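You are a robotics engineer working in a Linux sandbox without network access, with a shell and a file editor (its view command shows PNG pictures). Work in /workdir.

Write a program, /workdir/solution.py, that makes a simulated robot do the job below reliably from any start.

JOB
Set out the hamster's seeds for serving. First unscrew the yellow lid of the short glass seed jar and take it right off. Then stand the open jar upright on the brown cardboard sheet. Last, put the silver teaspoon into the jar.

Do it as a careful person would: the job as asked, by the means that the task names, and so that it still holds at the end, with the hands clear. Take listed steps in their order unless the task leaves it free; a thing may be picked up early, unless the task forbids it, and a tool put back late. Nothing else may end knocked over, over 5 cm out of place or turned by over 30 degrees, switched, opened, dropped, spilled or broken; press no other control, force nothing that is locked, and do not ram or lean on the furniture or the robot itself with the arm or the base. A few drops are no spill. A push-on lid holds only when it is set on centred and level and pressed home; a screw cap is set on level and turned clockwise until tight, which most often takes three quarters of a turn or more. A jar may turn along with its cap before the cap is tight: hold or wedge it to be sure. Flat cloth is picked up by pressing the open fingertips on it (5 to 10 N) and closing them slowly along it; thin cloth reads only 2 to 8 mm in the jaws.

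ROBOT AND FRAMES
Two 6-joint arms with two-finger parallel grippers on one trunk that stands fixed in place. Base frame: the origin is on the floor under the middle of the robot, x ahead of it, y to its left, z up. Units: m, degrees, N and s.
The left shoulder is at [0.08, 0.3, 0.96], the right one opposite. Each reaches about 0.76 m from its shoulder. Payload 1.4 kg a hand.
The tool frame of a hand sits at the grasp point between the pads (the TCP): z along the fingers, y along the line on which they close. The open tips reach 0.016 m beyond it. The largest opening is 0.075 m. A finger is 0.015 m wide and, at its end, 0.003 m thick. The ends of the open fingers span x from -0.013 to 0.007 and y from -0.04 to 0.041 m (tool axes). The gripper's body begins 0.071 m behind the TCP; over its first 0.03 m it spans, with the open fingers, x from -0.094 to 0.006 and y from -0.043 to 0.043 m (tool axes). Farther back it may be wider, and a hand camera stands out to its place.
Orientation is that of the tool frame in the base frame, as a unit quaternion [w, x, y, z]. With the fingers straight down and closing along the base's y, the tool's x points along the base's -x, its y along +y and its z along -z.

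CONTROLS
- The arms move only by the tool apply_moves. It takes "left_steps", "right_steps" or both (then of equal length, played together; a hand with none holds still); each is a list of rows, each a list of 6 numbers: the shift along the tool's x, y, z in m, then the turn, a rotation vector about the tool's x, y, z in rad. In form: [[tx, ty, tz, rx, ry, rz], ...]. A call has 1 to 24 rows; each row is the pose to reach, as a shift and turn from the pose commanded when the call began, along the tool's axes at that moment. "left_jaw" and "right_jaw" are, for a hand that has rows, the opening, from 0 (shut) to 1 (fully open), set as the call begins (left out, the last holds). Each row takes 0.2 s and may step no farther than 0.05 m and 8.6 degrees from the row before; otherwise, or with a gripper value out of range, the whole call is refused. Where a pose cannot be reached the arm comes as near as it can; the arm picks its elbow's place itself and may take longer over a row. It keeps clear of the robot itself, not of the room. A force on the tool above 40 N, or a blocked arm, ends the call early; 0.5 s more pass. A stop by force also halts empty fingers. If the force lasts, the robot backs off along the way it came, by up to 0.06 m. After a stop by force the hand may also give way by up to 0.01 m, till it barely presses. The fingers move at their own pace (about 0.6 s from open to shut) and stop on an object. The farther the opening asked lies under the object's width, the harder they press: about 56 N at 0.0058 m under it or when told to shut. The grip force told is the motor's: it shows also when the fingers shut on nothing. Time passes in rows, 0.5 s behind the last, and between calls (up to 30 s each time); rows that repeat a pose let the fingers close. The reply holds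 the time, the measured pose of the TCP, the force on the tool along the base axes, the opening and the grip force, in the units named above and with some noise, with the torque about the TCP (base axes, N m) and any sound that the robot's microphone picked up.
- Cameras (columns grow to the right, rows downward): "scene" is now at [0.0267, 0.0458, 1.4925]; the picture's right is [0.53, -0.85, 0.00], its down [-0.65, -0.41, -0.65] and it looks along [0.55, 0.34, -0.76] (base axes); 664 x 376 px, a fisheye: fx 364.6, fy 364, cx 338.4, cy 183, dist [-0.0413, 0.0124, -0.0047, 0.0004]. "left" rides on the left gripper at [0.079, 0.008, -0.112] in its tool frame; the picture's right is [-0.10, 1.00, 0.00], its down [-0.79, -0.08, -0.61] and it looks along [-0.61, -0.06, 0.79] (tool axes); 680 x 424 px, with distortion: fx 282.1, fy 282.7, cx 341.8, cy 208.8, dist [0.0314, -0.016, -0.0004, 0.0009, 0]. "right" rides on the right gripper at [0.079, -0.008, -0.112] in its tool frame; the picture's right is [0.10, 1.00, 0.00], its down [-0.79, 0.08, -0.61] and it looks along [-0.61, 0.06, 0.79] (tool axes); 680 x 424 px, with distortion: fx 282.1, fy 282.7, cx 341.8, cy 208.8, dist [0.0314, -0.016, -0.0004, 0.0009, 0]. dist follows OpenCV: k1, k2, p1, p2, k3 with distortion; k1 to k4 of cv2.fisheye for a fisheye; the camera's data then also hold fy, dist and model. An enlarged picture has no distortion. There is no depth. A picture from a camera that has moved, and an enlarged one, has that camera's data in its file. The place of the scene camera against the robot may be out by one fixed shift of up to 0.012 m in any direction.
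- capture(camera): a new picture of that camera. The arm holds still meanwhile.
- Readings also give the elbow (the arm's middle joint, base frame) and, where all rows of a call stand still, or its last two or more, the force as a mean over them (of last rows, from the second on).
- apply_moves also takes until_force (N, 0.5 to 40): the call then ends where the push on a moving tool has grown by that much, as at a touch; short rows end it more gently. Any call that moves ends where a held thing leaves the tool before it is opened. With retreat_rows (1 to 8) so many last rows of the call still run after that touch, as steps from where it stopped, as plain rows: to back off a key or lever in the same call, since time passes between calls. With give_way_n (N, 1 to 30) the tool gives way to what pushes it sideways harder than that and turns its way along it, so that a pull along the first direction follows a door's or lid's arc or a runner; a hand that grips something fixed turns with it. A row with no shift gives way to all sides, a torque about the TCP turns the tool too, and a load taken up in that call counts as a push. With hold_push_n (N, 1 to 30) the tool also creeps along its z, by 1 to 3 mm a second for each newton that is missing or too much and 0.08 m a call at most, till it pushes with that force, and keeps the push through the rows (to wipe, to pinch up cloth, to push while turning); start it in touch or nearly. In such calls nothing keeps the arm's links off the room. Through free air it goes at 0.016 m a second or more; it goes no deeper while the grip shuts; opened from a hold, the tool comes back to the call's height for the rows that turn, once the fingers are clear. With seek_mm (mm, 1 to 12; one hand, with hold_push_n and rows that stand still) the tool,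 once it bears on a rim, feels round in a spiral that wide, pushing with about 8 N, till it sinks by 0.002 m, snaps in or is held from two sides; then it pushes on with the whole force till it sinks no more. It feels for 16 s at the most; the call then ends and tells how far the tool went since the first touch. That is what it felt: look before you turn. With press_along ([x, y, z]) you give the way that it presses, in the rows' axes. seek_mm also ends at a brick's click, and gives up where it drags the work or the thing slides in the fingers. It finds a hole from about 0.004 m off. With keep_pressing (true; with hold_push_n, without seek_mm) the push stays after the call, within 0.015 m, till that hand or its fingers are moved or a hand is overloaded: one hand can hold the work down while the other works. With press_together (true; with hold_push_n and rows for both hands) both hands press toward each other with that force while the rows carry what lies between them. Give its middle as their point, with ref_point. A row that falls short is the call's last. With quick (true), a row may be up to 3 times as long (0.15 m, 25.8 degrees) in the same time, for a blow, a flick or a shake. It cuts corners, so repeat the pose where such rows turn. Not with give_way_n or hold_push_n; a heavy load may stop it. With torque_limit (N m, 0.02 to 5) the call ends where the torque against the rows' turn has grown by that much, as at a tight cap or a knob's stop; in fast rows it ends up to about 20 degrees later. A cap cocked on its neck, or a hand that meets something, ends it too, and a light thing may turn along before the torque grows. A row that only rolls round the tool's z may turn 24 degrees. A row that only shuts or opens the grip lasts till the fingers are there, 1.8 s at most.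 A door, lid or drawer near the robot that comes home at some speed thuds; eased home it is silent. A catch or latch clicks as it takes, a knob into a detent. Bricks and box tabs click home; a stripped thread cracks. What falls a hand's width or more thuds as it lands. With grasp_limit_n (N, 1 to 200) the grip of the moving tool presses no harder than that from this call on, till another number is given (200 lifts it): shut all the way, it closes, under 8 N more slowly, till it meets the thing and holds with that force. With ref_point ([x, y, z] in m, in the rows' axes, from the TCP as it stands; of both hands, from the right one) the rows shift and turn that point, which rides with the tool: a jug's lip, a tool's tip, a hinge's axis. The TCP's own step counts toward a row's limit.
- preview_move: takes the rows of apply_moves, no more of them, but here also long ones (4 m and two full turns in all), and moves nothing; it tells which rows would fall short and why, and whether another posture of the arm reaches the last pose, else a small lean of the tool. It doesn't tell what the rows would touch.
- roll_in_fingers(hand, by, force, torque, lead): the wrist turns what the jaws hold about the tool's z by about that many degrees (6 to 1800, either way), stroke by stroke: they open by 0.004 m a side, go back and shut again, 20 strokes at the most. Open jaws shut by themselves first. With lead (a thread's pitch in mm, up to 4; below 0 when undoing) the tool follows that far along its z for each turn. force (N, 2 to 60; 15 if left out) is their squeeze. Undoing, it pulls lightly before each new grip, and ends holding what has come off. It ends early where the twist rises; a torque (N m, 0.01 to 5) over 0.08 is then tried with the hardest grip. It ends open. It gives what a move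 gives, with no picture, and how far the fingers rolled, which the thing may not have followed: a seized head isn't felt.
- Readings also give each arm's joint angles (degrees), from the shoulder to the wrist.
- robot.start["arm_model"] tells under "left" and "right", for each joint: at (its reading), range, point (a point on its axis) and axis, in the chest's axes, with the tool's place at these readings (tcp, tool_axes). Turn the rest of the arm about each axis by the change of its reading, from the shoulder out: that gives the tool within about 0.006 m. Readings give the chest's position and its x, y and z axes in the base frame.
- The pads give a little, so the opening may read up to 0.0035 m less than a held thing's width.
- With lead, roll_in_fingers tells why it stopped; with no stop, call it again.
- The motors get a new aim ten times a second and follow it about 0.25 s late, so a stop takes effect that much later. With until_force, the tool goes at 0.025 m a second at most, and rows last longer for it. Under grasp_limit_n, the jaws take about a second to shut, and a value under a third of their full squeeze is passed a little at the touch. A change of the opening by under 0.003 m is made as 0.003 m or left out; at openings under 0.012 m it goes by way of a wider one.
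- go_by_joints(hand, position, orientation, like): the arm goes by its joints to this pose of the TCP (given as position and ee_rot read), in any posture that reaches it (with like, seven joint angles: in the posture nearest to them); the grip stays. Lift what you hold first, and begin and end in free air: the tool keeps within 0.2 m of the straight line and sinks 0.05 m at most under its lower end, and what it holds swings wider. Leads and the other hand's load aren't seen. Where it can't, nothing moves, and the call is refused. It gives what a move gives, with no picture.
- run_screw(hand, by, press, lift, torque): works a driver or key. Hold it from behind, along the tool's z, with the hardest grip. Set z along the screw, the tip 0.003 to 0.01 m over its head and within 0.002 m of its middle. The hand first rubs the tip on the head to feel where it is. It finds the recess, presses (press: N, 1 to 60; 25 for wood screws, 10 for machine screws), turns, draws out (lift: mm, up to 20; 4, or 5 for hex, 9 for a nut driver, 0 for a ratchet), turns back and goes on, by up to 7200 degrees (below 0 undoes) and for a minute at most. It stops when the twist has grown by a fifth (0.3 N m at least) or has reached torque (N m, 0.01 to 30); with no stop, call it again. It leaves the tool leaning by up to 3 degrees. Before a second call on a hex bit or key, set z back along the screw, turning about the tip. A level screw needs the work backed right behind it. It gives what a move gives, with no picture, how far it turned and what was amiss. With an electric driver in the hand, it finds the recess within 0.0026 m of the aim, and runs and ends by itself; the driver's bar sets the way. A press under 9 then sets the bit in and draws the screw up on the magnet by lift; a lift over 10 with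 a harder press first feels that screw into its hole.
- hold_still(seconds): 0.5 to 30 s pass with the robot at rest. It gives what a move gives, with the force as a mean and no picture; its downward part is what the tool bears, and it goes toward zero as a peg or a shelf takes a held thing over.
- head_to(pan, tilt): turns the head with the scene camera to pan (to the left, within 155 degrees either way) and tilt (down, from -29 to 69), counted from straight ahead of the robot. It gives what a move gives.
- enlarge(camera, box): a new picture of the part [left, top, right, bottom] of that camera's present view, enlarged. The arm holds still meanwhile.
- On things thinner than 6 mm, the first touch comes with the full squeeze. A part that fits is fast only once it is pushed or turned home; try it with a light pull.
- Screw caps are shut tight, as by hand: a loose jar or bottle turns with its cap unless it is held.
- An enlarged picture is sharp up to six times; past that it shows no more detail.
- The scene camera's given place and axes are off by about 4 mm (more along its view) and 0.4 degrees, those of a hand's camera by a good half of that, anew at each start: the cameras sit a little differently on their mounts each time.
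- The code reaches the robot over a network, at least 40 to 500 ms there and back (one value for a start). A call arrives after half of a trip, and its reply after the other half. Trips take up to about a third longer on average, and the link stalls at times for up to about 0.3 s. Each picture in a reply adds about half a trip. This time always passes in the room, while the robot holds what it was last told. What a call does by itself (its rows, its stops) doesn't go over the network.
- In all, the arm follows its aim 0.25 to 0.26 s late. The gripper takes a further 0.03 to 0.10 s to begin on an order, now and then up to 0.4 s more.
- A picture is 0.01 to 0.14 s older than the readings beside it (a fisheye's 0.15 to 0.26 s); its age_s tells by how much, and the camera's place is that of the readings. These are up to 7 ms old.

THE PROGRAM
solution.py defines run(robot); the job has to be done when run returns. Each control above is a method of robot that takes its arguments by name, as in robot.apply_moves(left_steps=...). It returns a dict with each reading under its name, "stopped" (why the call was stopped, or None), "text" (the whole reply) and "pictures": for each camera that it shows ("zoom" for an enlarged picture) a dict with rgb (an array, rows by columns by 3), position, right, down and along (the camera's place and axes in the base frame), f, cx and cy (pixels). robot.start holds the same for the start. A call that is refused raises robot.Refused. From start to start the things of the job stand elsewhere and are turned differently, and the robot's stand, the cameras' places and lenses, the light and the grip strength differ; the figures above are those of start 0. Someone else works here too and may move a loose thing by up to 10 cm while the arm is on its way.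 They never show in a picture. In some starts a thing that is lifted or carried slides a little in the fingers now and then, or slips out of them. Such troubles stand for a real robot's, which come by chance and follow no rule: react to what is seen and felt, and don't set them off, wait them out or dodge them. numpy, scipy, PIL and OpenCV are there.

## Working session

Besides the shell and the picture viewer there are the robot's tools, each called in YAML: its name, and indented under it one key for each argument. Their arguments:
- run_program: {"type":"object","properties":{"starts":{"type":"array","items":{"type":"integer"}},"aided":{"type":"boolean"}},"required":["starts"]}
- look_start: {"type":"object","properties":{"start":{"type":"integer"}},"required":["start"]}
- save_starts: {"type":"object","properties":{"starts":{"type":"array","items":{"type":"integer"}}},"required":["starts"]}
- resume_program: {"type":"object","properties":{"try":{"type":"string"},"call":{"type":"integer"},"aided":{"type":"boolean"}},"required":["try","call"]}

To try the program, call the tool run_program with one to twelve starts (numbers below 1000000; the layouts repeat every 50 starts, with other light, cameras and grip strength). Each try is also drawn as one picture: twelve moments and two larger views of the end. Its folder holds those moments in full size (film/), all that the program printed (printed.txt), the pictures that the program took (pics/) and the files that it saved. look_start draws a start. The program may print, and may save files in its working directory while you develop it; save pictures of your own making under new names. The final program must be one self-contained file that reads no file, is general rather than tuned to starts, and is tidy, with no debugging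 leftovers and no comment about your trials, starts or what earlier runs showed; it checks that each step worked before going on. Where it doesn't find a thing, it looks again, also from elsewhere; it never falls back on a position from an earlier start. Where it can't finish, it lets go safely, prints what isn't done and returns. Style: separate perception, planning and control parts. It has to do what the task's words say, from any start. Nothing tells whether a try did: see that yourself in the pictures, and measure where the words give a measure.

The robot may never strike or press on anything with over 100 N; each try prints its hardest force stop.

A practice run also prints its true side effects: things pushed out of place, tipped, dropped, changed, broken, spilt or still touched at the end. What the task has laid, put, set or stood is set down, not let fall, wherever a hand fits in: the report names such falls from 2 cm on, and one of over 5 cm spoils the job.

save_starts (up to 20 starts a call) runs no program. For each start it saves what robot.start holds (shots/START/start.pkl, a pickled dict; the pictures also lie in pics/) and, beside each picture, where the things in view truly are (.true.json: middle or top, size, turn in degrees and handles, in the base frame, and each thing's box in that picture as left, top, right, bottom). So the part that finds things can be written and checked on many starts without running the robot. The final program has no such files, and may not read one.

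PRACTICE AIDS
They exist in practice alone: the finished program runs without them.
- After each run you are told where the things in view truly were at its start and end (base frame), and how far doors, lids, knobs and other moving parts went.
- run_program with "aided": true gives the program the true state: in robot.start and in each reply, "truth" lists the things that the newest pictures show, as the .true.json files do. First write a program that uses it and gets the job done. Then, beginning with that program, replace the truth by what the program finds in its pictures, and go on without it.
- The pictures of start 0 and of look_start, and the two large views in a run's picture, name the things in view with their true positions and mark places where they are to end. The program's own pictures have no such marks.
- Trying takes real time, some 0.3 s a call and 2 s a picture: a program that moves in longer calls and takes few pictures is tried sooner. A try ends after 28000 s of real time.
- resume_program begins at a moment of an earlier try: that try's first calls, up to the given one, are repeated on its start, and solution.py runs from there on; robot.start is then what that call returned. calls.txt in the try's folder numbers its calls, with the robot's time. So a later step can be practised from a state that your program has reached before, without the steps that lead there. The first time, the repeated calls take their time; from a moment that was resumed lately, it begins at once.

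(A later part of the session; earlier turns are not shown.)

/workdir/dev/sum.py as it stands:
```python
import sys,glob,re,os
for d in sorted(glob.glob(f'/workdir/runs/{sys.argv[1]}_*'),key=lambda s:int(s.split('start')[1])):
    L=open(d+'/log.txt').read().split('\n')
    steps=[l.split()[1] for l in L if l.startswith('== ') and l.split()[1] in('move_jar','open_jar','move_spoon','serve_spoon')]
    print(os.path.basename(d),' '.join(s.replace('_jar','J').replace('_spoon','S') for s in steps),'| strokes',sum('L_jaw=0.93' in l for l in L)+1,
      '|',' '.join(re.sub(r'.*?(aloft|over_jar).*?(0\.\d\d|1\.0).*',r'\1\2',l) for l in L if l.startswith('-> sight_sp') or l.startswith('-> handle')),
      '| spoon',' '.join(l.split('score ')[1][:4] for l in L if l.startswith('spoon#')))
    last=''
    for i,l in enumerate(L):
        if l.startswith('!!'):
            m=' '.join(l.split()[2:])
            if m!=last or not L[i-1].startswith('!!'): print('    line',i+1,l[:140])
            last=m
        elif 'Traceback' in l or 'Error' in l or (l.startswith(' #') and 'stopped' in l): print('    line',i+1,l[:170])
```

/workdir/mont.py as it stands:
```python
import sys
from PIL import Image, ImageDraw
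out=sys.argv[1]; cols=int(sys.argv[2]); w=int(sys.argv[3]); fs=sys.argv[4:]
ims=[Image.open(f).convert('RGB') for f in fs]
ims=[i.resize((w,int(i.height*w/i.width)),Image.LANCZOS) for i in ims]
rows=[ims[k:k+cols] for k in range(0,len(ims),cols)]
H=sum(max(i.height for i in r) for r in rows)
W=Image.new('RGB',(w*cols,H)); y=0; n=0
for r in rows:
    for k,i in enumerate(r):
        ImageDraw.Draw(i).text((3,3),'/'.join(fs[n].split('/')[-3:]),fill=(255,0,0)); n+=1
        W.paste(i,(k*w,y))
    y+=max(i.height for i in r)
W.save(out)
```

run_program:
  starts: [19,20,24,25,26,27,28,29]
  aided: true

```text
start 19: the program ran to its end; ended at 375 s after 242 calls; force stops 0; side effects: none; picture: runs/017_start19/film.png
truly, at the start (base frame, m): seed jar middle [0.541, -0.115, 0.799], turned 128.0 degrees; cardboard offcut middle [0.569, 0.222, 0.752], turned -56.0 degrees; teaspoon middle [0.437, 0.055, 0.757], turned -95.0 degrees; seed jar lid middle [0.541, -0.115, 0.844], turned 128.0 degrees; direction lever middle [0.704, 0.261, 0.814], turned to -24.0 degrees (shut -24.0, open 24.0); speed dial middle [0.712, 0.313, 0.802], turned to 0.0 degrees (shut -120.0, open 120.0); lantern switch middle [0.712, 0.22, 0.798], turned to -11.0 degrees (shut -11.0, open 11.0); water dish middle [0.7, 0.13, 0.765], turned -90.0 degrees; lap reset button middle [0.764, 0.234, 0.814], slid to -0.0 (shut 0.0, open 0.002); sponge middle [0.7, 0.02, 0.766]
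truly, at the end (base frame, m): seed jar middle [0.578, 0.226, 0.803], turned 165.0 degrees; cardboard offcut middle [0.57, 0.222, 0.752], turned -56.0 degrees; teaspoon middle [0.574, 0.216, 0.826], turned 90.0 degrees
truly, parts that move: direction lever turns from -24 (shut) to 24 (open) degrees: -24 at the start, -24 to -24 on the way, -24 at the end; speed dial turns from -120 (shut) to 120 (open) degrees: 0 at the start, 0 to 0 on the way, 0 at the end; lantern switch turns from -11 (shut) to 11 (open) degrees: -11 at the start, -11 to -11 on the way, -11 at the end; lap reset button slides from 0 (shut) to 2 (open) mm: -0 at the start, -0 to -0 on the way, -0 at the end; spray bottle trigger turns from 0 (shut) to 20 (open) degrees: -0 at the start, -0 to -0 on the way, -0 at the end; belt switch turns from -11 (shut) to 11 (open) degrees: -11 at the start, -11 to -11 on the way, -11 at the end
Done: the open jar stands on the cardboard sheet with the teaspoon in it.

start 20: the program ran to its end; ended at 503 s after 310 calls; force stops 0; side effects: none; picture: runs/017_start20/film.png
truly, at the start (base frame, m): seed jar middle [0.531, -0.108, 0.799], turned 13.0 degrees; cardboard offcut middle [0.619, 0.277, 0.752], turned 46.0 degrees; teaspoon middle [0.671, -0.064, 0.757], turned -115.0 degrees; seed jar lid middle [0.531, -0.108, 0.844], turned 13.0 degrees; direction lever middle [0.754, 0.311, 0.814], turned to -24.0 degrees (shut -24.0, open 24.0); lantern switch middle [0.762, 0.27, 0.798], turned to -11.0 degrees (shut -11.0, open 11.0); speed dial middle [0.762, 0.363, 0.802], turned to 0.0 degrees (shut -120.0, open 120.0); water dish middle [0.75, 0.18, 0.765], turned -90.0 degrees; belt switch middle [0.762, 0.418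, 0.798], turned to -11.0 degrees (shut -11.0, open 11.0); lap reset button middle [0.814, 0.284, 0.814], slid to -0.0 (shut 0.0, open 0.002); sponge middle [0.75, 0.07, 0.766]
truly, at the end (base frame, m): seed jar middle [0.629, 0.269, 0.803], turned 50.0 degrees; cardboard offcut middle [0.62, 0.277, 0.752], turned 46.0 degrees; teaspoon middle [0.628, 0.266, 0.827], turned -7.0 degrees; seed jar lid middle [0.483, 0.12, 0.757], turned -32.0 degrees
truly, parts that move: direction lever turns from -24 (shut) to 24 (open) degrees: -24 at the start, -24 to -24 on the way, -24 at the end; lantern switch turns from -11 (shut) to 11 (open) degrees: -11 at the start, -11 to -11 on the way, -11 at the end; speed dial turns from -120 (shut) to 120 (open) degrees: 0 at the start, 0 to 0 on the way, 0 at the end; belt switch turns from -11 (shut) to 11 (open) degrees: -11 at the start, -11 to -11 on the way, -11 at the end; lap reset button slides from 0 (shut) to 2 (open) mm: -0 at the start, -0 to -0 on the way, -0 at the end; spray bottle trigger turns from 0 (shut) to 20 (open) degrees: -0 at the start, -0 to -0 on the way, -0 at the end
Starting over, as the spoon slipped out of the left hand.
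Starting over, as the spoon does not show over the jar.
Starting over, as the spoon does not show over the jar.
Done: the open jar stands on the cardboard sheet with the teaspoon in it.

start 24: the program ran to its end; ended at 249 s after 154 calls; force stops 0; side effects: none; picture: runs/017_start24/film.png
truly, at the start (base frame, m): seed jar middle [0.485, -0.148, 0.799], turned 94.0 degrees; cardboard offcut middle [0.52, 0.17, 0.752], turned 110.0 degrees; teaspoon middle [0.601, 0.01, 0.757], turned 5.0 degrees; seed jar lid middle [0.485, -0.148, 0.844], turned 94.0 degrees; direction lever middle [0.754, 0.261, 0.814], turned to -24.0 degrees (shut -24.0, open 24.0); speed dial middle [0.762, 0.313, 0.802], turned to 0.0 degrees (shut -120.0, open 120.0); lantern switch middle [0.762, 0.22, 0.798], turned to -11.0 degrees (shut -11.0, open 11.0); water dish middle [0.75, 0.13, 0.765], turned -90.0 degrees; lap reset button middle [0.814, 0.234, 0.814], slid to -0.0 (shut 0.0, open 0.002)
truly, at the end (base frame, m): seed jar middle [0.526, 0.167, 0.803], turned 119.0 degrees; cardboard offcut middle [0.521, 0.17, 0.752], turned 110.0 degrees; teaspoon middle [0.527, 0.162, 0.827], turned 126.0 degrees
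truly, parts that move: direction lever turns from -24 (shut) to 24 (open) degrees: -24 at the start, -24 to -24 on the way, -24 at the end; speed dial turns from -120 (shut) to 120 (open) degrees: 0 at the start, 0 to 0 on the way, 0 at the end; lantern switch turns from -11 (shut) to 11 (open) degrees: -11 at the start, -11 to -11 on the way, -11 at the end; lap reset button slides from 0 (shut) to 2 (open) mm: -0 at the start, -0 to -0 on the way, -0 at the end; spray bottle trigger turns from 0 (shut) to 20 (open) degrees: -0 at the start, -0 to -0 on the way, -0 at the end; belt switch turns from -11 (shut) to 11 (open) degrees: -11 at the start, -11 to -11 on the way, -11 at the end
Done: the open jar stands on the cardboard sheet with the teaspoon in it.

start 25: the program ran to its end; ended at 447 s after 281 calls; force stops 0; side effects: none; picture: runs/017_start25/film.png
truly, at the start (base frame, m): seed jar middle [0.42, -0.079, 0.799], turned -150.0 degrees; cardboard offcut middle [0.563, 0.264, 0.752], turned -107.0 degrees; teaspoon middle [0.561, 0.029, 0.757], turned 83.0 degrees; seed jar lid middle [0.42, -0.079, 0.844], turned -150.0 degrees; lantern switch middle [0.712, 0.27, 0.798], turned to -11.0 degrees (shut -11.0, open 11.0); speed dial middle [0.712, 0.363, 0.802], turned to 0.0 degrees (shut -120.0, open 120.0); belt switch middle [0.712, 0.418, 0.798], turned to -11.0 degrees (shut -11.0, open 11.0); water dish middle [0.7, 0.18, 0.765], turned -90.0 degrees; lap reset button middle [0.764, 0.284, 0.814], slid to -0.0 (shut 0.0, open 0.002); sponge middle [0.7, 0.07, 0.766]
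truly, at the end (base frame, m): seed jar middle [0.568, 0.267, 0.803], turned -110.0 degrees; cardboard offcut middle [0.564, 0.264, 0.752], turned -107.0 degrees; teaspoon middle [0.428, 0.0, 0.757], turned 85.0 degrees
truly, parts that move: lantern switch turns from -11 (shut) to 11 (open) degrees: -11 at the start, -11 to -11 on the way, -11 at the end; speed dial turns from -120 (shut) to 120 (open) degrees: 0 at the start, 0 to 0 on the way, 0 at the end; belt switch turns from -11 (shut) to 11 (open) degrees: -11 at the start, -11 to -11 on the way, -11 at the end; lap reset button slides from 0 (shut) to 2 (open) mm: -0 at the start, -0 to -0 on the way, -0 at the end; direction lever turns from -24 (shut) to 24 (open) degrees: -24 at the start, -24 to -24 on the way, -24 at the end
Starting over, as the spoon is not where it was.
Starting over, as the left hand missed the spoon.
Starting over, as the left hand missed the spoon.
Not finished: the spoon is not in the jar.

start 26: the program ran to its end; ended at 311 s after 195 calls; force stops 0; side effects: none; picture: runs/017_start26/film.png
truly, at the start (base frame, m): seed jar middle [0.644, -0.083, 0.799], turned 47.0 degrees; cardboard offcut middle [0.542, 0.144, 0.752], turned 7.0 degrees; teaspoon middle [0.482, 0.007, 0.757], turned -100.0 degrees; seed jar lid middle [0.644, -0.083, 0.844], turned 47.0 degrees; direction lever middle [0.754, 0.261, 0.814], turned to -24.0 degrees (shut -24.0, open 24.0); speed dial middle [0.762, 0.313, 0.802], turned to 0.0 degrees (shut -120.0, open 120.0); belt switch middle [0.762, 0.368, 0.798], turned to -11.0 degrees (shut -11.0, open 11.0); lantern switch middle [0.762, 0.22, 0.798], turned to -11.0 degrees (shut -11.0, open 11.0); water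 dish middle [0.75, 0.13, 0.765], turned -90.0 degrees; lap reset button middle [0.814, 0.234, 0.814], slid to -0.0 (shut 0.0, open 0.002)
truly, at the end (base frame, m): seed jar middle [0.547, 0.142, 0.803], turned 77.0 degrees; cardboard offcut middle [0.542, 0.144, 0.752], turned 7.0 degrees; teaspoon middle [0.546, 0.152, 0.827], turned -73.0 degrees
truly, parts that move: direction lever turns from -24 (shut) to 24 (open) degrees: -24 at the start, -24 to -24 on the way, -24 at the end; speed dial turns from -120 (shut) to 120 (open) degrees: 0 at the start, 0 to 0 on the way, 0 at the end; belt switch turns from -11 (shut) to 11 (open) degrees: -11 at the start, -11 to -11 on the way, -11 at the end; lantern switch turns from -11 (shut) to 11 (open) degrees: -11 at the start, -11 to -11 on the way, -11 at the end; lap reset button slides from 0 (shut) to 2 (open) mm: -0 at the start, -0 to -0 on the way, -0 at the end; spray bottle trigger turns from 0 (shut) to 20 (open) degrees: -0 at the start, -0 to -0 on the way, -0 at the end
Done: the open jar stands on the cardboard sheet with the teaspoon in it.

start 27: the program ran to its end; ended at 330 s after 204 calls; force stops 0; side effects: none; picture: runs/017_start27/film.png
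truly, at the start (base frame, m): seed jar middle [0.529, -0.156, 0.799], turned -55.0 degrees; cardboard offcut middle [0.5, 0.105, 0.752], turned 18.0 degrees; teaspoon middle [0.396, -0.164, 0.757], turned 68.0 degrees; seed jar lid middle [0.529, -0.156, 0.844], turned -55.0 degrees; belt switch middle [0.662, 0.318, 0.798], turned to -11.0 degrees (shut -11.0, open 11.0); speed dial middle [0.662, 0.263, 0.802], turned to 0.0 degrees (shut -120.0, open 120.0); direction lever middle [0.654, 0.211, 0.814], turned to -24.0 degrees (shut -24.0, open 24.0); lantern switch middle [0.662, 0.17, 0.798], turned to -11.0 degrees (shut -11.0, open 11.0); lap reset button middle [0.714, 0.184, 0.814], slid to -0.0 (shut 0.0, open 0.002); water dish middle [0.65, 0.08, 0.765], turned -90.0 degrees; sponge middle [0.65, -0.03, 0.766]; cardboard mini crate middle [0.704, 0.58, 0.763], turned -54.0 degrees; dusting brush middle [0.83, 0.252, 0.831], turned -91.0 degrees
truly, at the end (base frame, m): seed jar middle [0.503, 0.106, 0.803], turned -30.0 degrees; cardboard offcut middle [0.5, 0.105, 0.752], turned 18.0 degrees; teaspoon middle [0.493, 0.107, 0.828], turned -3.0 degrees; belt switch middle [0.662, 0.318, 0.798], turned to -11.0 degrees (shut -11.0, open 11.0)
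truly, parts that move: belt switch turns from -11 (shut) to 11 (open) degrees: -11 at the start, -11 to -11 on the way, -11 at the end; speed dial turns from -120 (shut) to 120 (open) degrees: 0 at the start, 0 to 0 on the way, 0 at the end; direction lever turns from -24 (shut) to 24 (open) degrees: -24 at the start, -24 to -24 on the way, -24 at the end; lantern switch turns from -11 (shut) to 11 (open) degrees: -11 at the start, -11 to -11 on the way, -11 at the end; lap reset button slides from 0 (shut) to 2 (open) mm: -0 at the start, -0 to -0 on the way, -0 at the end; spray bottle trigger turns from 0 (shut) to 20 (open) degrees: -0 at the start, -0 to -0 on the way, -0 at the end
Done: the open jar stands on the cardboard sheet with the teaspoon in it.

start 28: the program ran to its end; ended at 328 s after 182 calls; force stops 0; side effects: none; picture: runs/017_start28/film.png
truly, at the start (base frame, m): seed jar middle [0.429, -0.106, 0.799], turned 104.0 degrees; cardboard offcut middle [0.462, 0.215, 0.752], turned 4.0 degrees; teaspoon middle [0.409, 0.061, 0.757], turned -124.0 degrees; seed jar lid middle [0.429, -0.106, 0.844], turned 104.0 degrees; lantern switch middle [0.712, 0.27, 0.798], turned to -11.0 degrees (shut -11.0, open 11.0); speed dial middle [0.712, 0.363, 0.802], turned to 0.0 degrees (shut -120.0, open 120.0); water dish middle [0.7, 0.18, 0.765], turned -90.0 degrees; sponge middle [0.7, 0.07, 0.766]
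truly, at the end (base frame, m): seed jar middle [0.462, 0.212, 0.803], turned 139.0 degrees; cardboard offcut middle [0.462, 0.215, 0.752], turned 4.0 degrees; teaspoon middle [0.463, 0.202, 0.825], turned 111.0 degrees; seed jar lid middle [0.542, -0.097, 0.757], turned 29.0 degrees
truly, parts that move: lantern switch turns from -11 (shut) to 11 (open) degrees: -11 at the start, -11 to -11 on the way, -11 at the end; speed dial turns from -120 (shut) to 120 (open) degrees: 0 at the start, 0 to 0 on the way, 0 at the end; spray bottle trigger turns from 0 (shut) to 20 (open) degrees: -0 at the start, -0 to -0 on the way, -0 at the end; direction lever turns from -24 (shut) to 24 (open) degrees: -24 at the start, -24 to -24 on the way, -24 at the end; lap reset button slides from 0 (shut) to 2 (open) mm: -0 at the start, -0 to -0 on the way, -0 at the end; belt switch turns from -11 (shut) to 11 (open) degrees: -11 at the start, -11 to -11 on the way, -11 at the end
Starting over, as the spoon is not where it was.
Done: the open jar stands on the cardboard sheet with the teaspoon in it.

start 29: the program ran to its end; ended at 244 s after 145 calls; force stops 0; side effects: none; picture: runs/017_start29/film.png
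truly, at the start (base frame, m): seed jar middle [0.435, -0.143, 0.799], turned 69.0 degrees; cardboard offcut middle [0.389, 0.207, 0.752], turned -171.0 degrees; teaspoon middle [0.372, 0.082, 0.757], turned 135.0 degrees; seed jar lid middle [0.435, -0.143, 0.844], turned 69.0 degrees; direction lever middle [0.654, 0.261, 0.814], turned to -24.0 degrees (shut -24.0, open 24.0); speed dial middle [0.662, 0.313, 0.802], turned to 0.0 degrees (shut -120.0, open 120.0); belt switch middle [0.662, 0.368, 0.798], turned to -11.0 degrees (shut -11.0, open 11.0); lantern switch middle [0.662, 0.22, 0.798], turned to -11.0 degrees (shut -11.0, open 11.0); water dish middle [0.65, 0.13, 0.765], turned -90.0 degrees; lap reset button middle [0.714, 0.234, 0.814], slid to -0.0 (shut 0.0, open 0.002); sponge middle [0.65, 0.02, 0.766]; dusting brush middle [0.83, 0.302, 0.831], turned -91.0 degrees; brush pot middle [0.83, 0.32, 0.793], turned -90.0 degrees; red mini plate middle [0.747, 0.571, 0.808], turned -82.0 degrees
truly, at the end (base frame, m): seed jar middle [0.393, 0.203, 0.803], turned 103.0 degrees; cardboard offcut middle [0.39, 0.207, 0.752], turned -171.0 degrees; teaspoon middle [0.393, 0.215, 0.828], turned -90.0 degrees; belt switch middle [0.662, 0.368, 0.798], turned to -11.0 degrees (shut -11.0, open 11.0); speed dial middle [0.662, 0.313, 0.802], turned to 0.0 degrees (shut -120.0, open 120.0); direction lever middle [0.654, 0.261, 0.814], turned to -24.0 degrees (shut -24.0, open 24.0); seed jar lid middle [0.539, -0.101, 0.757], turned -32.0 degrees
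truly, parts that move: direction lever turns from -24 (shut) to 24 (open) degrees: -24 at the start, -24 to -24 on the way, -24 at the end; speed dial turns from -120 (shut) to 120 (open) degrees: 0 at the start, 0 to 0 on the way, 0 at the end; belt switch turns from -11 (shut) to 11 (open) degrees: -11 at the start, -11 to -11 on the way, -11 at the end; lantern switch turns from -11 (shut) to 11 (open) degrees: -11 at the start, -11 to -11 on the way, -11 at the end; lap reset button slides from 0 (shut) to 2 (open) mm: -0 at the start, -0 to -0 on the way, -0 at the end; spray bottle trigger turns from 0 (shut) to 20 (open) degrees: -0 at the start, -0 to -0 on the way, -0 at the end
Done: the open jar stands on the cardboard sheet with the teaspoon in it.
```

```bash
cd /workdir; python3 dev/sum.py 017 | cut -c1-220; grep -n "== serve_spoon" runs/017_start25/log.txt | head -3; awk '/== serve_spoon/{f=1} f' runs/017_start25/log.txt | grep -v "^look\|note jar\|note sheet\|note lid" | cut -c1-170 | head -120
```

```text
017_start19 openJ moveJ openJ moveJ openJ moveJ openJ moveJ serveS | strokes 5 | aloft0.81 aloft0.80 over_jar1.0 | spoon 0.97 0.97 0.97 0.98 0.98 0.98 0.97 0.67
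017_start20 openJ moveJ serveS moveS serveS moveS serveS serveS serveS serveS | strokes 5 | aloft0.39 aloft0.38 aloft0.44 aloft0.42 over_jar1.0 | spoon 0.91 0.91 0.89 0.87 0.78 0.97 0.95 0.72 0.94 0.92 0.77 0.97 0.84 0.7
    line 259  #199 321s L=24 p[532 95 901] d[3 19 -10] h-59 F[4 -1 1] T0.0 w0.0 jar[629 269 803]y50t0 spoon[555 48 756]y12t177 stopped in row 15 (left hand): the held thing left the t
    line 260 !! aim_spoon the spoon slipped out of the left hand
    line 300 !! aim_spoon the spoon does not show over the jar
    line 348 !! aim_spoon the spoon does not show over the jar
017_start24 openJ moveJ serveS | strokes 5 | aloft0.66 aloft0.65 over_jar1.0 | spoon 0.95 0.95 0.95 0.93 0.73
017_start25 openJ moveJ openJ moveJ serveS moveS serveS serveS moveS serveS serveS moveS serveS | strokes 4 |  | spoon 0.93 0.93 0.93 0.93 0.94 0.73 0.97 0.93 0.11 0.95 0.93 0.83 0.96 0.94 0.75 0.97 0.99 0.82 0.96 0.86 0
    line 228 !! take_spoon the spoon is not where it was
    line 305 !! take_spoon the left hand missed the spoon
    line 382 !! take_spoon the left hand missed the spoon
017_start26 openJ moveJ openJ moveJ serveS | strokes 6 | aloft0.80 aloft0.79 over_jar1.0 | spoon 0.92 0.91 0.92 0.93 0.88 0.64
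017_start27 openJ moveJ openJ moveJ serveS | strokes 7 | aloft0.64 over_jar1.0 | spoon 0.96 0.95 0.97 0.97 0.99 0.73
017_start28 openJ moveJ serveS moveS serveS serveS | strokes 4 | aloft0.62 over_jar1.0 | spoon 0.95 0.96 0.96 0.81 0.70 0.96 0.83 0.33 0.96 0.88 0.67
    line 190 !! take_spoon the spoon is not where it was
017_start29 openJ moveJ serveS | strokes 4 | aloft0.74 over_jar1.0 | spoon 0.90 0.90 0.89 0.86 0.78
178:== serve_spoon
219:== serve_spoon
241:== serve_spoon
== serve_spoon
== move_spoon
== take_spoon ('right', np.float64(-0.02), 0, 52, False)
 #134 223s R=2 R_jaw=1.0 gl=200.0 p[267 -403 947] d[8 -1 -1] h0 F[1 0 1] T0.02 w75.0 spoon[561 29 757]y83t0  
 #135 228s R=21 p[557 -52 839] d[6 1 -2] h82 F[-9 -4 0] T-0.06 w75.0 spoon[561 29 757]y83t0  
spoon#136 right score 0.94 spoon[568 30] err[7 1] y82 moved[0 0] hand[-0 -0 0]
 #137 230s R=2 R_jaw=0.53 gl=200.0 p[557 -51 838] d[5 1 -2] h82 F[0 0 1] T-0.05 w40.0 spoon[561 29 757]y83t0  
 #138 232s R=5 p[561 -1 782] d[5 0 -1] h82 F[-12 -5 1] T0.02 w40.0 spoon[561 29 757]y83t0  
 #139 232s R=2 p[564 -1 790] d[5 0 -1] h82 F[4 1 0] T-0.04 w40.0 spoon[561 29 757]y83t0  
spoon#140 right score 0.73 spoon[569 30] err[8 1] y82 moved[1 0] hand[-1 1 -1]
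 #141 234s R=2 R_jaw=0.53 gl=200.0 p[562 -0 789] d[3 1 -2] h82 F[-2 0 -1] T-0.01 w40.0 spoon[561 29 757]y83t0  
 #142 235s R=2 p[567 2 790] d[3 1 -2] h82 F[-3 -1 1] T0.0 w40.0 spoon[561 29 757]y83t0  
 #143 236s R=2 p[566 1 790] d[3 1 -2] h82 F[-2 0 2] T-0.02 w40.0 spoon[561 29 757]y83t0  
 #144 238s R=5 p[565 0 776] d[3 1 -2] h82 F[1 -1 1] T0.03 w40.0 spoon[561 29 757]y83t0  
 #145 239s R=4 p[562 1 764] d[3 1 -2] h82 F[-2 -1 1] T-0.03 w40.0 spoon[561 29 757]y83t0  
 #146 240s R=3 p[563 -1 763] d[3 1 -2] h82 F[-7 -3 5] T-0.07 w39.8 spoon[561 29 757]y83t0  
 #147 241s R=3 p[563 0 763] d[3 1 -2] h82 F[2 -1 7] T-0.05 w39.8 spoon[561 29 757]y83t0  
-> lower True
 #148 243s R=2 R_jaw=0.0 gl=200.0 p[569 3 763] d[3 1 -2] h82 F[-4 -2 4] T-0.03 w6.3 spoon[568 31 758]y82t0  
 #149 245s R=6 p[565 -1 780] d[4 1 -0] h82 F[1 1 -2] T0.02 w6.1 spoon[562 26 771]y82t2  
== lay_down
 #150 248s R=13 p[437 -30 787] d[5 3 3] h68 F[6 3 -3] T0.11 w6.1 spoon[441 -5 776]y67t2  
 #151 250s R=5 p[442 -27 781] d[5 3 3] h67 F[-1 0 1] T-0.02 w6.1 spoon[446 -1 771]y67t1  
 #152 251s R=5 p[435 -30 768] d[5 3 3] h68 F[1 1 1] T0.03 w6.1 spoon[440 -5 758]y67t2  
 #153 252s R=3 p[439 -28 767] d[5 3 3] h68 F[-3 -2 4] T-0.02 w6.1 spoon[443 -2 757]y67t1  
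 #154 254s R=3 p[440 -25 767] d[5 3 3] h68 F[-2 -1 4] T0.04 w6.1 spoon[445 0 758]y67t1  
-> lower True
== release
 #155 255s R=2 R_jaw=0.53 gl=200.0 p[441 -25 767] d[5 3 3] h68 F[-1 -2 4] T0.03 w40.2 spoon[445 0 757]y67t0  
 #156 256s R=6 p[423 -55 797] d[5 3 4] h68 F[-1 1 -1] T-0.08 w40.2 spoon[445 0 757]y67t0  
note spoon [452 3] y68 score 1.00 err[7 3] y67
== withdraw
 #157 261s R=18 p[271 -403 950] d[8 -1 0] h0 F[0 1 -2] T0.03 w40.2 spoon[445 0 757]y67t0  
== survey
note spoon [454 2] y65 score 0.96 err[9 2] y67
spoon#161 scene score 0.97 spoon[454 2] err[9 2] y67 moved[-0 -0] 
== serve_spoon
== take_spoon ('left', np.float64(-0.045), 0, 80, True)
 #163 267s L=2 L_jaw=1.0 gl=200.0 p[273 421 953] d[10 3 -0] h0 F[0 0 0] T0.03 w74.5 spoon[445 0 757]y67t0  
 #164 273s L=24 p[469 41 866] d[8 -6 -0] h-114 F[5 -3 1] T-0.02 w74.5 spoon[445 0 757]y67t0  
spoon#165 left score 0.93 spoon[454 -0] err[9 -0] y67 moved[-0 -2] hand[-1 2 -0]
 #166 274s L=2 L_jaw=0.53 gl=200.0 p[468 44 865] d[7 -4 -1] h-113 F[-1 0 0] T0.02 w39.4 spoon[445 0 757]y67t0  
 #167 276s L=7 p[436 -40 791] d[6 -5 -1] h-113 F[-6 5 0] T-0.03 w39.4 spoon[525 -34 757]y50t13  
 #168 277s L=2 p[437 -39 792] d[6 -5 -1] h-113 F[-5 5 0] T-0.01 w39.4 spoon[525 -34 757]y50t13  
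spoon#169 left score 0.11 spoon[454 -0] err[-71 34] y67 moved[0 0] hand[0 0 0]
!! take_spoon the spoon is not where it was
!! serve_spoon the spoon is not where it was
== withdraw
 #170 283s L=24 p[286 416 949] d[8 3 0] h-4 F[5 2 3] T-0.03 w39.4 spoon[525 -34 757]y50t13  
 #171 284s L=2 p[268 421 951] d[8 3 0] h0 F[4 1 1] T-0.01 w39.4 spoon[525 -34 757]y50t13  
== survey
note spoon [534 -32] y50 score 0.96 err[9 2] y50
spoon#175 scene score 0.95 spoon[533 -33] err[8 1] y50 moved[-1 -1] 
== serve_spoon
== move_spoon
== take_spoon ('right', np.float64(-0.02), 0, 70, False)
 #176 290s R=2 R_jaw=1.0 gl=200.0 p[272 -404 952] d[8 -1 0] h0 F[2 -1 0] T0.01 w75.0 spoon[525 -34 757]y50t13  
 #177 295s R=20 p[504 -69 864] d[6 3 -2] h50 F[-5 -2 0] T0.06 w75.0 spoon[525 -34 757]y50t13  
spoon#178 right score 0.93 spoon[534 -33] err[9 1] y51 moved[1 -0] hand[-1 0 -0]
 #179 297s R=2 R_jaw=0.53 gl=200.0 p[504 -69 864] d[5 3 -2] h50 F[-2 -1 1] T-0.02 w40.0 spoon[525 -34 757]y50t13  
 #180 298s R=5 p[515 -57 780] d[5 3 -1] h51 F[4 1 -1] T0.0 w40.0 spoon[525 -34 757]y50t13  
 #181 300s R=3 p[516 -55 790] d[5 3 -1] h51 F[5 2 -1] T0.01 w40.0 spoon[525 -34 757]y50t13  
spoon#182 right score 0.83 spoon[534 -33] err[9 1] y51 moved[0 -0] hand[-1 0 -0]
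 #183 301s R=2 R_jaw=0.53 gl=200.0 p[516 -55 790] d[5 3 -1] h51 F[4 2 -1] T0.0 w40.0 spoon[525 -34 757]y50t13  
 #184 302s R=2 p[522 -52 795] d[5 3 -1] h51 F[3 1 -1] T0.04 w40.0 spoon[525 -34 757]y50t13  
 #185 303s R=2 p[520 -52 794] d[5 3 -1] h51 F[4 2 0] T0.02 w40.0 spoon[525 -34 757]y50t13  
 #186 304s R=2 p[515 -56 788] d[5 3 -1] h51 F[1 0 0] T0.0 w40.0 spoon[525 -34 757]y50t13  
 #187 306s R=5 p[515 -55 777] d[5 3 -1] h51 F[0 0 2] T0.0 w40.0 spoon[525 -34 757]y50t13  
 #188 307s R=3 p[516 -55 768] d[5 3 -1] h51 F[0 0 2] T0.03 w40.0 spoon[525 -34 757]y50t13  
 #189 308s R=3 p[516 -53 766] d[5 3 -1] h51 F[5 2 4] T0.0 w40.0 spoon[525 -34 757]y50t13  
 #190 309s R=3 p[517 -54 766] d[5 3 -1] h51 F[-7 -4 4] T0.02 w40.0 spoon[525 -34 757]y50t13  
 #191 310s R=3 p[517 -54 766] d[5 3 -1] h51 F[-1 -1 6] T0.04 w40.0 spoon[525 -34 757]y50t13  
-> lower True
 #192 312s R=2 R_jaw=0.0 gl=200.0 p[516 -51 766] d[5 3 -1] h51 F[-3 -2 6] T0.04 w6.0 spoon[525 -33 757]y49t8  
 #193 314s R=6 p[514 -53 788] d[5 3 0] h51 F[-1 0 -2] T0.0 w6.0 spoon[521 -36 777]y49t8  
== lay_down
 #194 315s R=5 p[440 -29 790] d[5 4 1] h67 F[4 2 -1] T-0.07 w6.0 spoon[443 -10 778]y65t9  
 #195 317s R=5 p[438 -25 779] d[5 4 1] h68 F[-3 -2 0] T-0.01 w6.0 spoon[441 -6 768]y66t8  
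 #196 318s R=4 p[440 -25 770] d[5 4 1] h68 F[-5 -4 1] T-0.01 w5.8 spoon[442 -5 759]y66t8  
 #197 320s R=3 p[441 -23 768] d[5 4 1] h68 F[2 1 4] T0.02 w5.8 spoon[444 -4 757]y66t9  
 #198 321s R=3 p[440 -23 768] d[5 4 1] h67 F[0 -1 4] T0.06 w5.8 spoon[444 -4 757]y65t9  
 #199 322s R=3 p[441 -24 768] d[5 4 1] h68 F[2 1 6] T-0.01 w5.8 spoon[444 -4 757]y65t9  
-> lower True
== release
 #200 323s R=2 R_jaw=0.53 gl=200.0 p[449 -26 769] d[5 4 1] h67 F[-1 -2 5] T-0.01 w39.8 spoon[443 -4 757]y65t13  
 #201 325s R=6 p[431 -43 803] d[5 4 1] h68 F[2 3 -2] T-0.06 w39.9 spoon[443 -4 757]y65t13  
note spoon [451 1] y68 score 1.00 err[8 5] y65
== withdraw
 #202 330s R=20 p[269 -400 951] d[8 -1 1] h0 F[4 -1 1] T0.02 w39.9 spoon[443 -4 757]y65t13  
== survey
note spoon [452 -2] y65 score 0.98 err[9 2] y65
spoon#206 scene score 0.96 spoon[452 -2] err[9 2] y65 moved[-0 -0] 
== serve_spoon
== take_spoon ('left', np.float64(-0.045), 0, 70, True)
 #208 336s L=2 L_jaw=1.0 gl=200.0 p[267 421 951] d[8 3 0] h0 F[0 1 1] T0.0 w74.5 spoon[443 -4 757]y65t13  
 #209 341s L=24 p[470 38 863] d[7 -4 -0] h-115 F[-3 3 0] T0.03 w74.5 spoon[443 -4 757]y65t13  
 #210 342s L=1 p[470 38 862] d[7 -4 -0] h-115 F[-5 3 -1] T0.04 w74.5 spoon[443 -4 757]y65t13  
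spoon#211 left score 0.94 spoon[452 -3] err[9 1] y65 moved[-0 -1] hand[-0 1 -0]
 #212 344s L=2 L_jaw=0.53 gl=200.0 p[470 38 862] d[7 -4 -1] h-115 F[-2 2 0] T0.01 w39.4 spoon[443 -4 757]y65t13  
 #213 346s L=7 p[433 -39 787] d[7 -4 -0] h-115 F[-4 3 2] T-0.03 w39.4 spoon[443 -4 757]y65t13  
 #214 347s L=2 p[434 -38 785] d[7 -4 -0] h-115 F[2 -3 -1] T0.02 w39.4 spoon[443 -4 757]y65t13  
 #215 348s L=2 p[432 -36 784] d[7 -4 -0] h-115 F[5 -4 0] T0.04 w39.4 spoon[443 -4 757]y65t13  
 #216 349s L=2 p[434 -37 790] d[7 -4 -0] h-115 F[0 -2 -2] T0.02 w39.4 spoon[443 -4 757]y65t13  
spoon#217 left score 0.75 spoon[452 -4] err[9 -0] y66 moved[0 -1] hand[-0 1 -0]
 #218 350s L=2 L_jaw=0.53 gl=200.0 p[434 -36 790] d[6 -3 -1] h-115 F[0 -1 -3] T0.04 w39.4 spoon[443 -4 757]y65t13  
 #219 351s L=2 p[436 -39 789] d[6 -3 -1] h-114 F[-2 2 0] T0.0 w39.4 spoon[443 -4 757]y65t13  
 #220 353s L=5 p[440 -41 782] d[6 -3 -1] h-113 F[-1 0 1] T-0.02 w39.4 spoon[443 -4 757]y65t13  
 #221 354s L=5 p[434 -38 769] d[6 -3 -1] h-114 F[-9 7 1] T0.06 w39.4 spoon[443 -4 757]y65t13  
 #222 356s L=3 p[435 -37 768] d[6 -3 -1] h-114 F[-5 4 1] T-0.03 w39.4 spoon[443 -4 757]y65t13  
 #223 357s L=3 p[434 -38 767] d[6 -3 -1] h-114 F[-3 3 4] T-0.02 w39.4 spoon[443 -4 757]y65t13  
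-> lower True
 #224 358s L=2 L_jaw=0.0 gl=200.0 p[441 -44 770] d[6 -3 -0] h-114 F[-1 1 4] T0.0 w1.2 spoon[448 -10 765]y57t87  
!! take_spoon the left hand missed the spoon
!! serve_spoon the left hand missed the spoon
== withdraw
== release
 #225 360s L=2 L_jaw=1.0 gl=200.0 p[455 -51 770] d[6 -3 -0] h-114 F[6 -5 4] T0.0 w74.8 spoon[463 -24 757]y53t18  
 #226 362s L=8 p[448 -19 828] d[7 -3 -1] h-114 F[6 -5 -1] T0.06 w75.0 spoon[463 -24 757]y53t18  
 #227 367s L=24 p[272 421 948] d[8 3 0] h-0 F[2 2 1] T0.0 w75.0 spoon[463 -24 757]y53t18  
== survey
```

```bash
cd /workdir; sed -n '372,383p' runs/017_start25/log.txt | cut -c1-170; echo; sed -n '246,262p;288,300p;338,348p;385,420p' runs/017_start20/log.txt | grep -v "^note"| cut -c1-170; ls runs/017_start20/*.jpg | tail -22 | xargs -n1 basename | tr '\n' ' '
```

```text
 #270 428s L=2 L_jaw=0.53 gl=200.0 p[436 -36 786] d[7 -3 -1] h-111 F[5 -4 -1] T0.0 w40.0 spoon[443 -2 757]y70t18  
 #271 429s L=2 p[439 -40 795] d[7 -3 -1] h-111 F[3 -2 -1] T-0.04 w40.0 spoon[443 -2 757]y70t18  
 #272 430s L=2 p[437 -40 791] d[7 -3 -1] h-112 F[-1 1 0] T0.0 w40.0 spoon[443 -2 757]y70t18  
 #273 432s L=5 p[438 -42 782] d[7 -3 -1] h-112 F[4 -3 0] T-0.01 w40.0 spoon[443 -2 757]y70t18  
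 #274 433s L=5 p[438 -39 769] d[7 -3 -1] h-111 F[-4 3 2] T-0.01 w40.0 spoon[443 -2 757]y70t18  
 #275 434s L=3 p[438 -40 767] d[7 -3 -1] h-111 F[-5 4 3] T-0.04 w40.0 spoon[443 -2 757]y70t18  
 #276 436s L=3 p[438 -40 767] d[7 -3 -1] h-111 F[1 0 4] T-0.03 w40.0 spoon[443 -2 757]y70t18  
 #277 437s L=3 p[438 -41 767] d[7 -3 -1] h-112 F[3 -1 6] T-0.05 w40.0 spoon[443 -2 757]y70t18  
-> lower True
 #278 438s L=2 L_jaw=0.0 gl=200.0 p[440 -43 769] d[7 -3 -1] h-112 F[1 -1 6] T0.01 w1.2 spoon[441 -4 760]y78t91  
!! take_spoon the left hand missed the spoon
!! serve_spoon the left hand missed the spoon

 #188 304s L=2 p[510 51 786] d[3 19 -10] h-99 F[6 -3 -1] T0.02 w40.0 spoon[498 -13 757]y-100t18  
spoon#189 left score 0.77 spoon[500 -2] err[2 11] y261 moved[0 0] hand[-1 -0 1]
 #190 305s L=2 L_jaw=0.53 gl=200.0 p[509 51 786] d[3 19 -9] h-99 F[2 -3 -2] T0.06 w40.0 spoon[498 -13 757]y-100t18  
 #191 307s L=2 p[510 52 785] d[3 19 -9] h-99 F[-3 1 -1] T-0.03 w40.0 spoon[498 -13 757]y-100t18  
 #192 308s L=5 p[508 51 773] d[3 19 -9] h-99 F[-5 2 2] T0.02 w40.0 spoon[498 -13 757]y-100t18  
 #193 310s L=3 p[510 50 766] d[2 19 -9] h-99 F[0 -1 1] T0.0 w40.0 spoon[498 -13 757]y-100t18  
 #194 311s L=3 p[509 51 762] d[2 19 -9] h-99 F[-4 1 2] T0.03 w40.0 spoon[498 -13 757]y-100t18  
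 #195 312s L=3 p[512 50 762] d[2 19 -9] h-99 F[-2 0 2] T0.03 w40.0 spoon[498 -13 757]y-100t18  
 #196 313s L=3 p[512 50 762] d[2 19 -9] h-99 F[-1 1 4] T0.01 w40.0 spoon[498 -13 757]y-100t18  
-> lower True
 #197 315s L=2 L_jaw=0.0 gl=200.0 p[512 49 762] d[2 19 -9] h-99 F[-1 0 4] T0.02 w6.8 spoon[502 -14 757]y-98t19  
 #198 316s L=6 p[507 51 787] d[3 19 -8] h-99 F[-1 0 -2] T0.02 w6.4 spoon[496 -12 778]y-99t20  
== aim_spoon
 #199 321s L=24 p[532 95 901] d[3 19 -10] h-59 F[4 -1 1] T0.0 w0.0 jar[629 269 803]y50t0 spoon[555 48 756]y12t177 stopped in row 15 (left hand): the held thing left the t
!! aim_spoon the spoon slipped out of the left hand
!! serve_spoon the spoon slipped out of the left hand
== withdraw
 #219 350s L=3 p[497 46 764] d[2 20 -7] h14 F[-6 6 2] T-0.01 w39.8 spoon[556 49 758]y12t176  
 #220 352s L=3 p[498 47 764] d[2 20 -7] h14 F[1 -1 6] T-0.01 w39.8 spoon[556 49 758]y12t176  
 #221 353s L=3 p[499 47 763] d[2 20 -7] h14 F[0 0 9] T-0.07 w39.6 spoon[556 49 758]y12t176  
-> lower True
 #222 354s L=2 L_jaw=0.0 gl=200.0 p[501 45 763] d[2 20 -7] h14 F[0 -1 7] T-0.07 w8.4 spoon[557 44 758]y13t177  
 #223 356s L=6 p[497 49 783] d[2 20 -6] h14 F[-1 0 -3] T0.01 w8.4 spoon[552 47 774]y14t176  
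== aim_spoon
 #224 362s L=24 p[593 285 1096] d[1 16 -12] h109 F[-7 -4 -5] T0.04 w8.4 jar[629 269 803]y50t0 spoon[619 257 1046]y-5t83  
 #225 363s L=5 p[610 289 1001] d[-1 16 -12] h109 F[1 1 2] T0.01 w8.4 jar[629 269 803]y50t0 spoon[627 258 949]y-28t83  
 #226 364s L=2 p[609 287 995] d[-1 16 -12] h108 F[-7 -4 -1] T0.04 w8.4 jar[629 269 803]y50t0 spoon[625 258 944]y-29t83  
look#227 scene s1.1 sheet0.80 jar1.00 jar[630 281] err[1 12] 
-> sight_spoon_aloft (array([391, 345]), np.float64(0.39928163115884635))
!! aim_spoon the spoon does not show over the jar
 #254 407s L=3 p[481 315 763] d[-8 15 -5] h37 F[-6 1 8] T-0.05 w39.8 spoon[535 338 758]y35t176  
-> lower True
 #255 408s L=2 L_jaw=0.0 gl=200.0 p[483 315 764] d[-8 15 -5] h37 F[-4 1 7] T0.0 w8.4 spoon[537 336 758]y37t176  
 #256 410s L=6 p[483 315 791] d[-8 15 -5] h37 F[-3 1 -2] T0.04 w8.4 spoon[536 335 783]y37t175  
== aim_spoon
 #257 416s L=24 p[590 273 1072] d[1 16 -12] h104 F[-7 -4 -3] T0.0 w8.4 jar[629 269 803]y50t0 spoon[619 254 1024]y17t93  
 #258 418s L=7 p[609 286 1001] d[-1 16 -12] h108 F[-6 -3 0] T0.02 w8.4 jar[629 269 803]y50t0 spoon[624 256 950]y-25t84  
 #259 419s L=2 p[607 287 994] d[-1 16 -12] h108 F[-7 -4 -1] T-0.01 w8.4 jar[629 269 803]y50t0 spoon[622 255 943]y-29t84  
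look#260 scene s1.1 sheet0.80 jar1.00 jar[629 281] err[-0 12] 
-> sight_spoon_aloft (array([393, 348]), np.float64(0.38828817336953636))
!! aim_spoon the spoon does not show over the jar
 #286 462s L=3 p[503 298 765] d[-5 16 -4] h67 F[0 0 1] T-0.02 w40.0 spoon[530 339 758]y65t176  
 #287 463s L=3 p[503 297 764] d[-5 16 -4] h67 F[-2 0 5] T0.02 w40.0 spoon[530 339 758]y65t176  
 #288 464s L=3 p[503 298 764] d[-5 16 -4] h67 F[-1 0 7] T0.11 w40.0 spoon[530 339 758]y65t176  
-> lower True
 #289 466s L=2 L_jaw=0.0 gl=200.0 p[504 298 764] d[-6 16 -4] h67 F[-4 1 5] T0.02 w8.4 spoon[533 338 758]y67t176  
 #290 468s L=6 p[503 298 789] d[-5 16 -3] h67 F[2 -1 -2] T-0.02 w8.4 spoon[531 338 781]y67t175  
== aim_spoon
 #291 474s L=24 p[596 289 1021] d[-1 14 -11] h109 F[-11 -6 -2] T0.01 w8.4 jar[629 269 803]y50t0 spoon[612 262 968]y-23t84  
 #292 474s L=2 p[606 288 998] d[-1 15 -12] h109 F[-3 -1 0] T-0.02 w8.4 jar[629 269 803]y50t0 spoon[623 261 946]y-23t84  
 #293 476s L=2 p[607 286 996] d[-1 15 -12] h108 F[-6 -2 0] T0.02 w8.4 jar[629 269 803]y50t0 spoon[624 259 943]y-22t85  
look#294 scene s1.2 sheet0.80 jar1.00 jar[628 281] err[-1 12] 
-> sight_spoon_aloft (array([391, 346]), np.float64(0.44922560719534194))
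 #295 478s L=3 p[608 287 994] d[-2 15 -12] h108 F[0 1 -2] T-0.06 w8.4 jar[629 269 803]y50t0 spoon[621 268 939]y30t92  
 #296 479s L=2 p[605 286 996] d[-2 15 -12] h108 F[4 1 -1] T-0.01 w8.4 jar[629 269 803]y50t0 spoon[618 267 941]y32t92  
look#297 scene s0.7 sheet0.80 jar1.00 jar[627 281] err[-2 12] 
-> sight_spoon_aloft (array([360, 358]), np.float64(0.4242305515558786))
 #298 482s L=4 p[605 287 972] d[-2 15 -12] h108 F[7 4 0] T-0.02 w8.4 jar[629 269 803]y50t0 spoon[620 266 917]y27t92  
 #299 486s L=17 p[614 284 904] d[-3 15 -12] h108 F[1 1 3] T0.02 w8.4 jar[629 269 803]y50t0 spoon[631 265 851]y22t91  
 #300 488s L=5 p[613 284 891] d[-3 15 -12] h108 F[-8 -3 1] T-0.01 w8.4 jar[629 269 803]y50t0 spoon[629 262 838]y17t90  
 #301 489s L=3 p[613 285 888] d[-3 15 -12] h108 F[-4 -2 0] T-0.02 w8.4 jar[629 269 803]y50t0 spoon[629 262 834]y17t90  
 #302 490s L=3 p[613 286 883] d[-3 15 -12] h108 F[-7 -3 1] T0.0 w8.4 jar[629 269 803]y50t0 spoon[629 263 829]y18t91  
-> lower False
== release
 #303 492s L=2 L_jaw=0.47 gl=200.0 p[613 285 883] d[-3 15 -12] h108 F[0 -1 0] T0.01 w35.4 jar[629 269 803]y50t0 spoon[628 263 829]y10t89  
 #304 494s L=7 p[592 331 910] d[-4 14 -11] h108 F[-4 -3 -1] T0.02 w35.4 jar[629 269 803]y50t0 spoon[628 265 828]y-3t87  
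== withdraw
 #305 500s L=24 p[267 420 945] d[-9 8 -1] h0 F[6 1 2] T0.1 w35.4 jar[629 269 803]y50t0 spoon[628 266 827]y-7t87  
 #306 501s L=1 p[267 420 945] d[-9 8 -1] h0 F[3 1 0] T0.0 w35.4 jar[629 269 803]y50t0 spoon[628 266 827]y-7t87  
== survey
look#308 scene s0.6 sheet0.78 jar0.98 table1.00 table1.00 jar[627 282] err[-2 13] 
look#309 scene s2.0 sheet0.78 jar0.98 jar[627 281] err[-2 12] 
-> handle_over_jar 1.0
v189_left.jpg v204_scene.jpg v205_scene.jpg v206_scene.jpg v210_left.jpg v214_left.jpg v227_scene.jpg v238_scene.jpg v239_scene.jpg v240_scene.jpg v244_left.jpg v248_left.jpg v260_scene.jpg v272_scene.jpg v273_scene.jpg v274_scene.jpg v278_left.jpg v281_left.jpg v294_scene.jpg v297_scene.jpg v308_scene.jpg v309_scene.jpg 
```

```bash
cd /workdir; d=runs/017_start20; python3 mont.py /tmp/m.jpg 3 620 $d/v227_scene.jpg $d/v297_scene.jpg $d/v214_left.jpg runs/017_start25/v217_left.jpg runs/017_start25/v211_left.jpg runs/017_start25/v140_right.jpg; grep -n "spoon#" runs/017_start28/log.txt | cut -c1-120 | sed -n 6,9p; sed -n 183,190p runs/017_start28/log.txt | cut -c1-160
```

```text
181:spoon#137 scene score 0.96 spoon[449 -2] err[-5 4] y92 moved[1 -2] 
186:spoon#141 left score 0.83 spoon[449 -2] err[-5 4] y92 moved[0 0] hand[0 -0 0]
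189:spoon#144 left score 0.33 spoon[449 -2] err[5 -50] y92 moved[0 0] hand[0 0 0]
202:spoon#150 scene score 0.96 spoon[437 52] err[-7 4] y92 moved[-1 -2] 
== take_spoon ('left', np.float64(-0.045), 0, 80, True)
 #139 252s L=2 L_jaw=1.0 gl=200.0 p[272 421 953] d[-8 3 -0] h-0 F[3 1 0] T-0.03 w75.1 spoon[454 -6 757]y92t0  
 #140 256s L=21 p[449 42 861] d[-1 9 -3] h-88 F[-9 6 -1] T0.06 w75.1 spoon[454 -6 757]y92t0  
spoon#141 left score 0.83 spoon[449 -2] err[-5 4] y92 moved[0 0] hand[0 -0 0]
 #142 258s L=2 L_jaw=0.53 gl=200.0 p[449 41 861] d[-1 9 -3] h-88 F[-5 2 0] T0.05 w40.0 spoon[454 -6 757]y92t0  
 #143 260s L=7 p[449 -42 789] d[-0 10 -4] h-88 F[-6 6 0] T-0.03 w40.0 spoon[444 48 757]y93t0  
spoon#144 left score 0.33 spoon[449 -2] err[5 -50] y92 moved[0 0] hand[0 0 0]
!! take_spoon the spoon is not where it was
```

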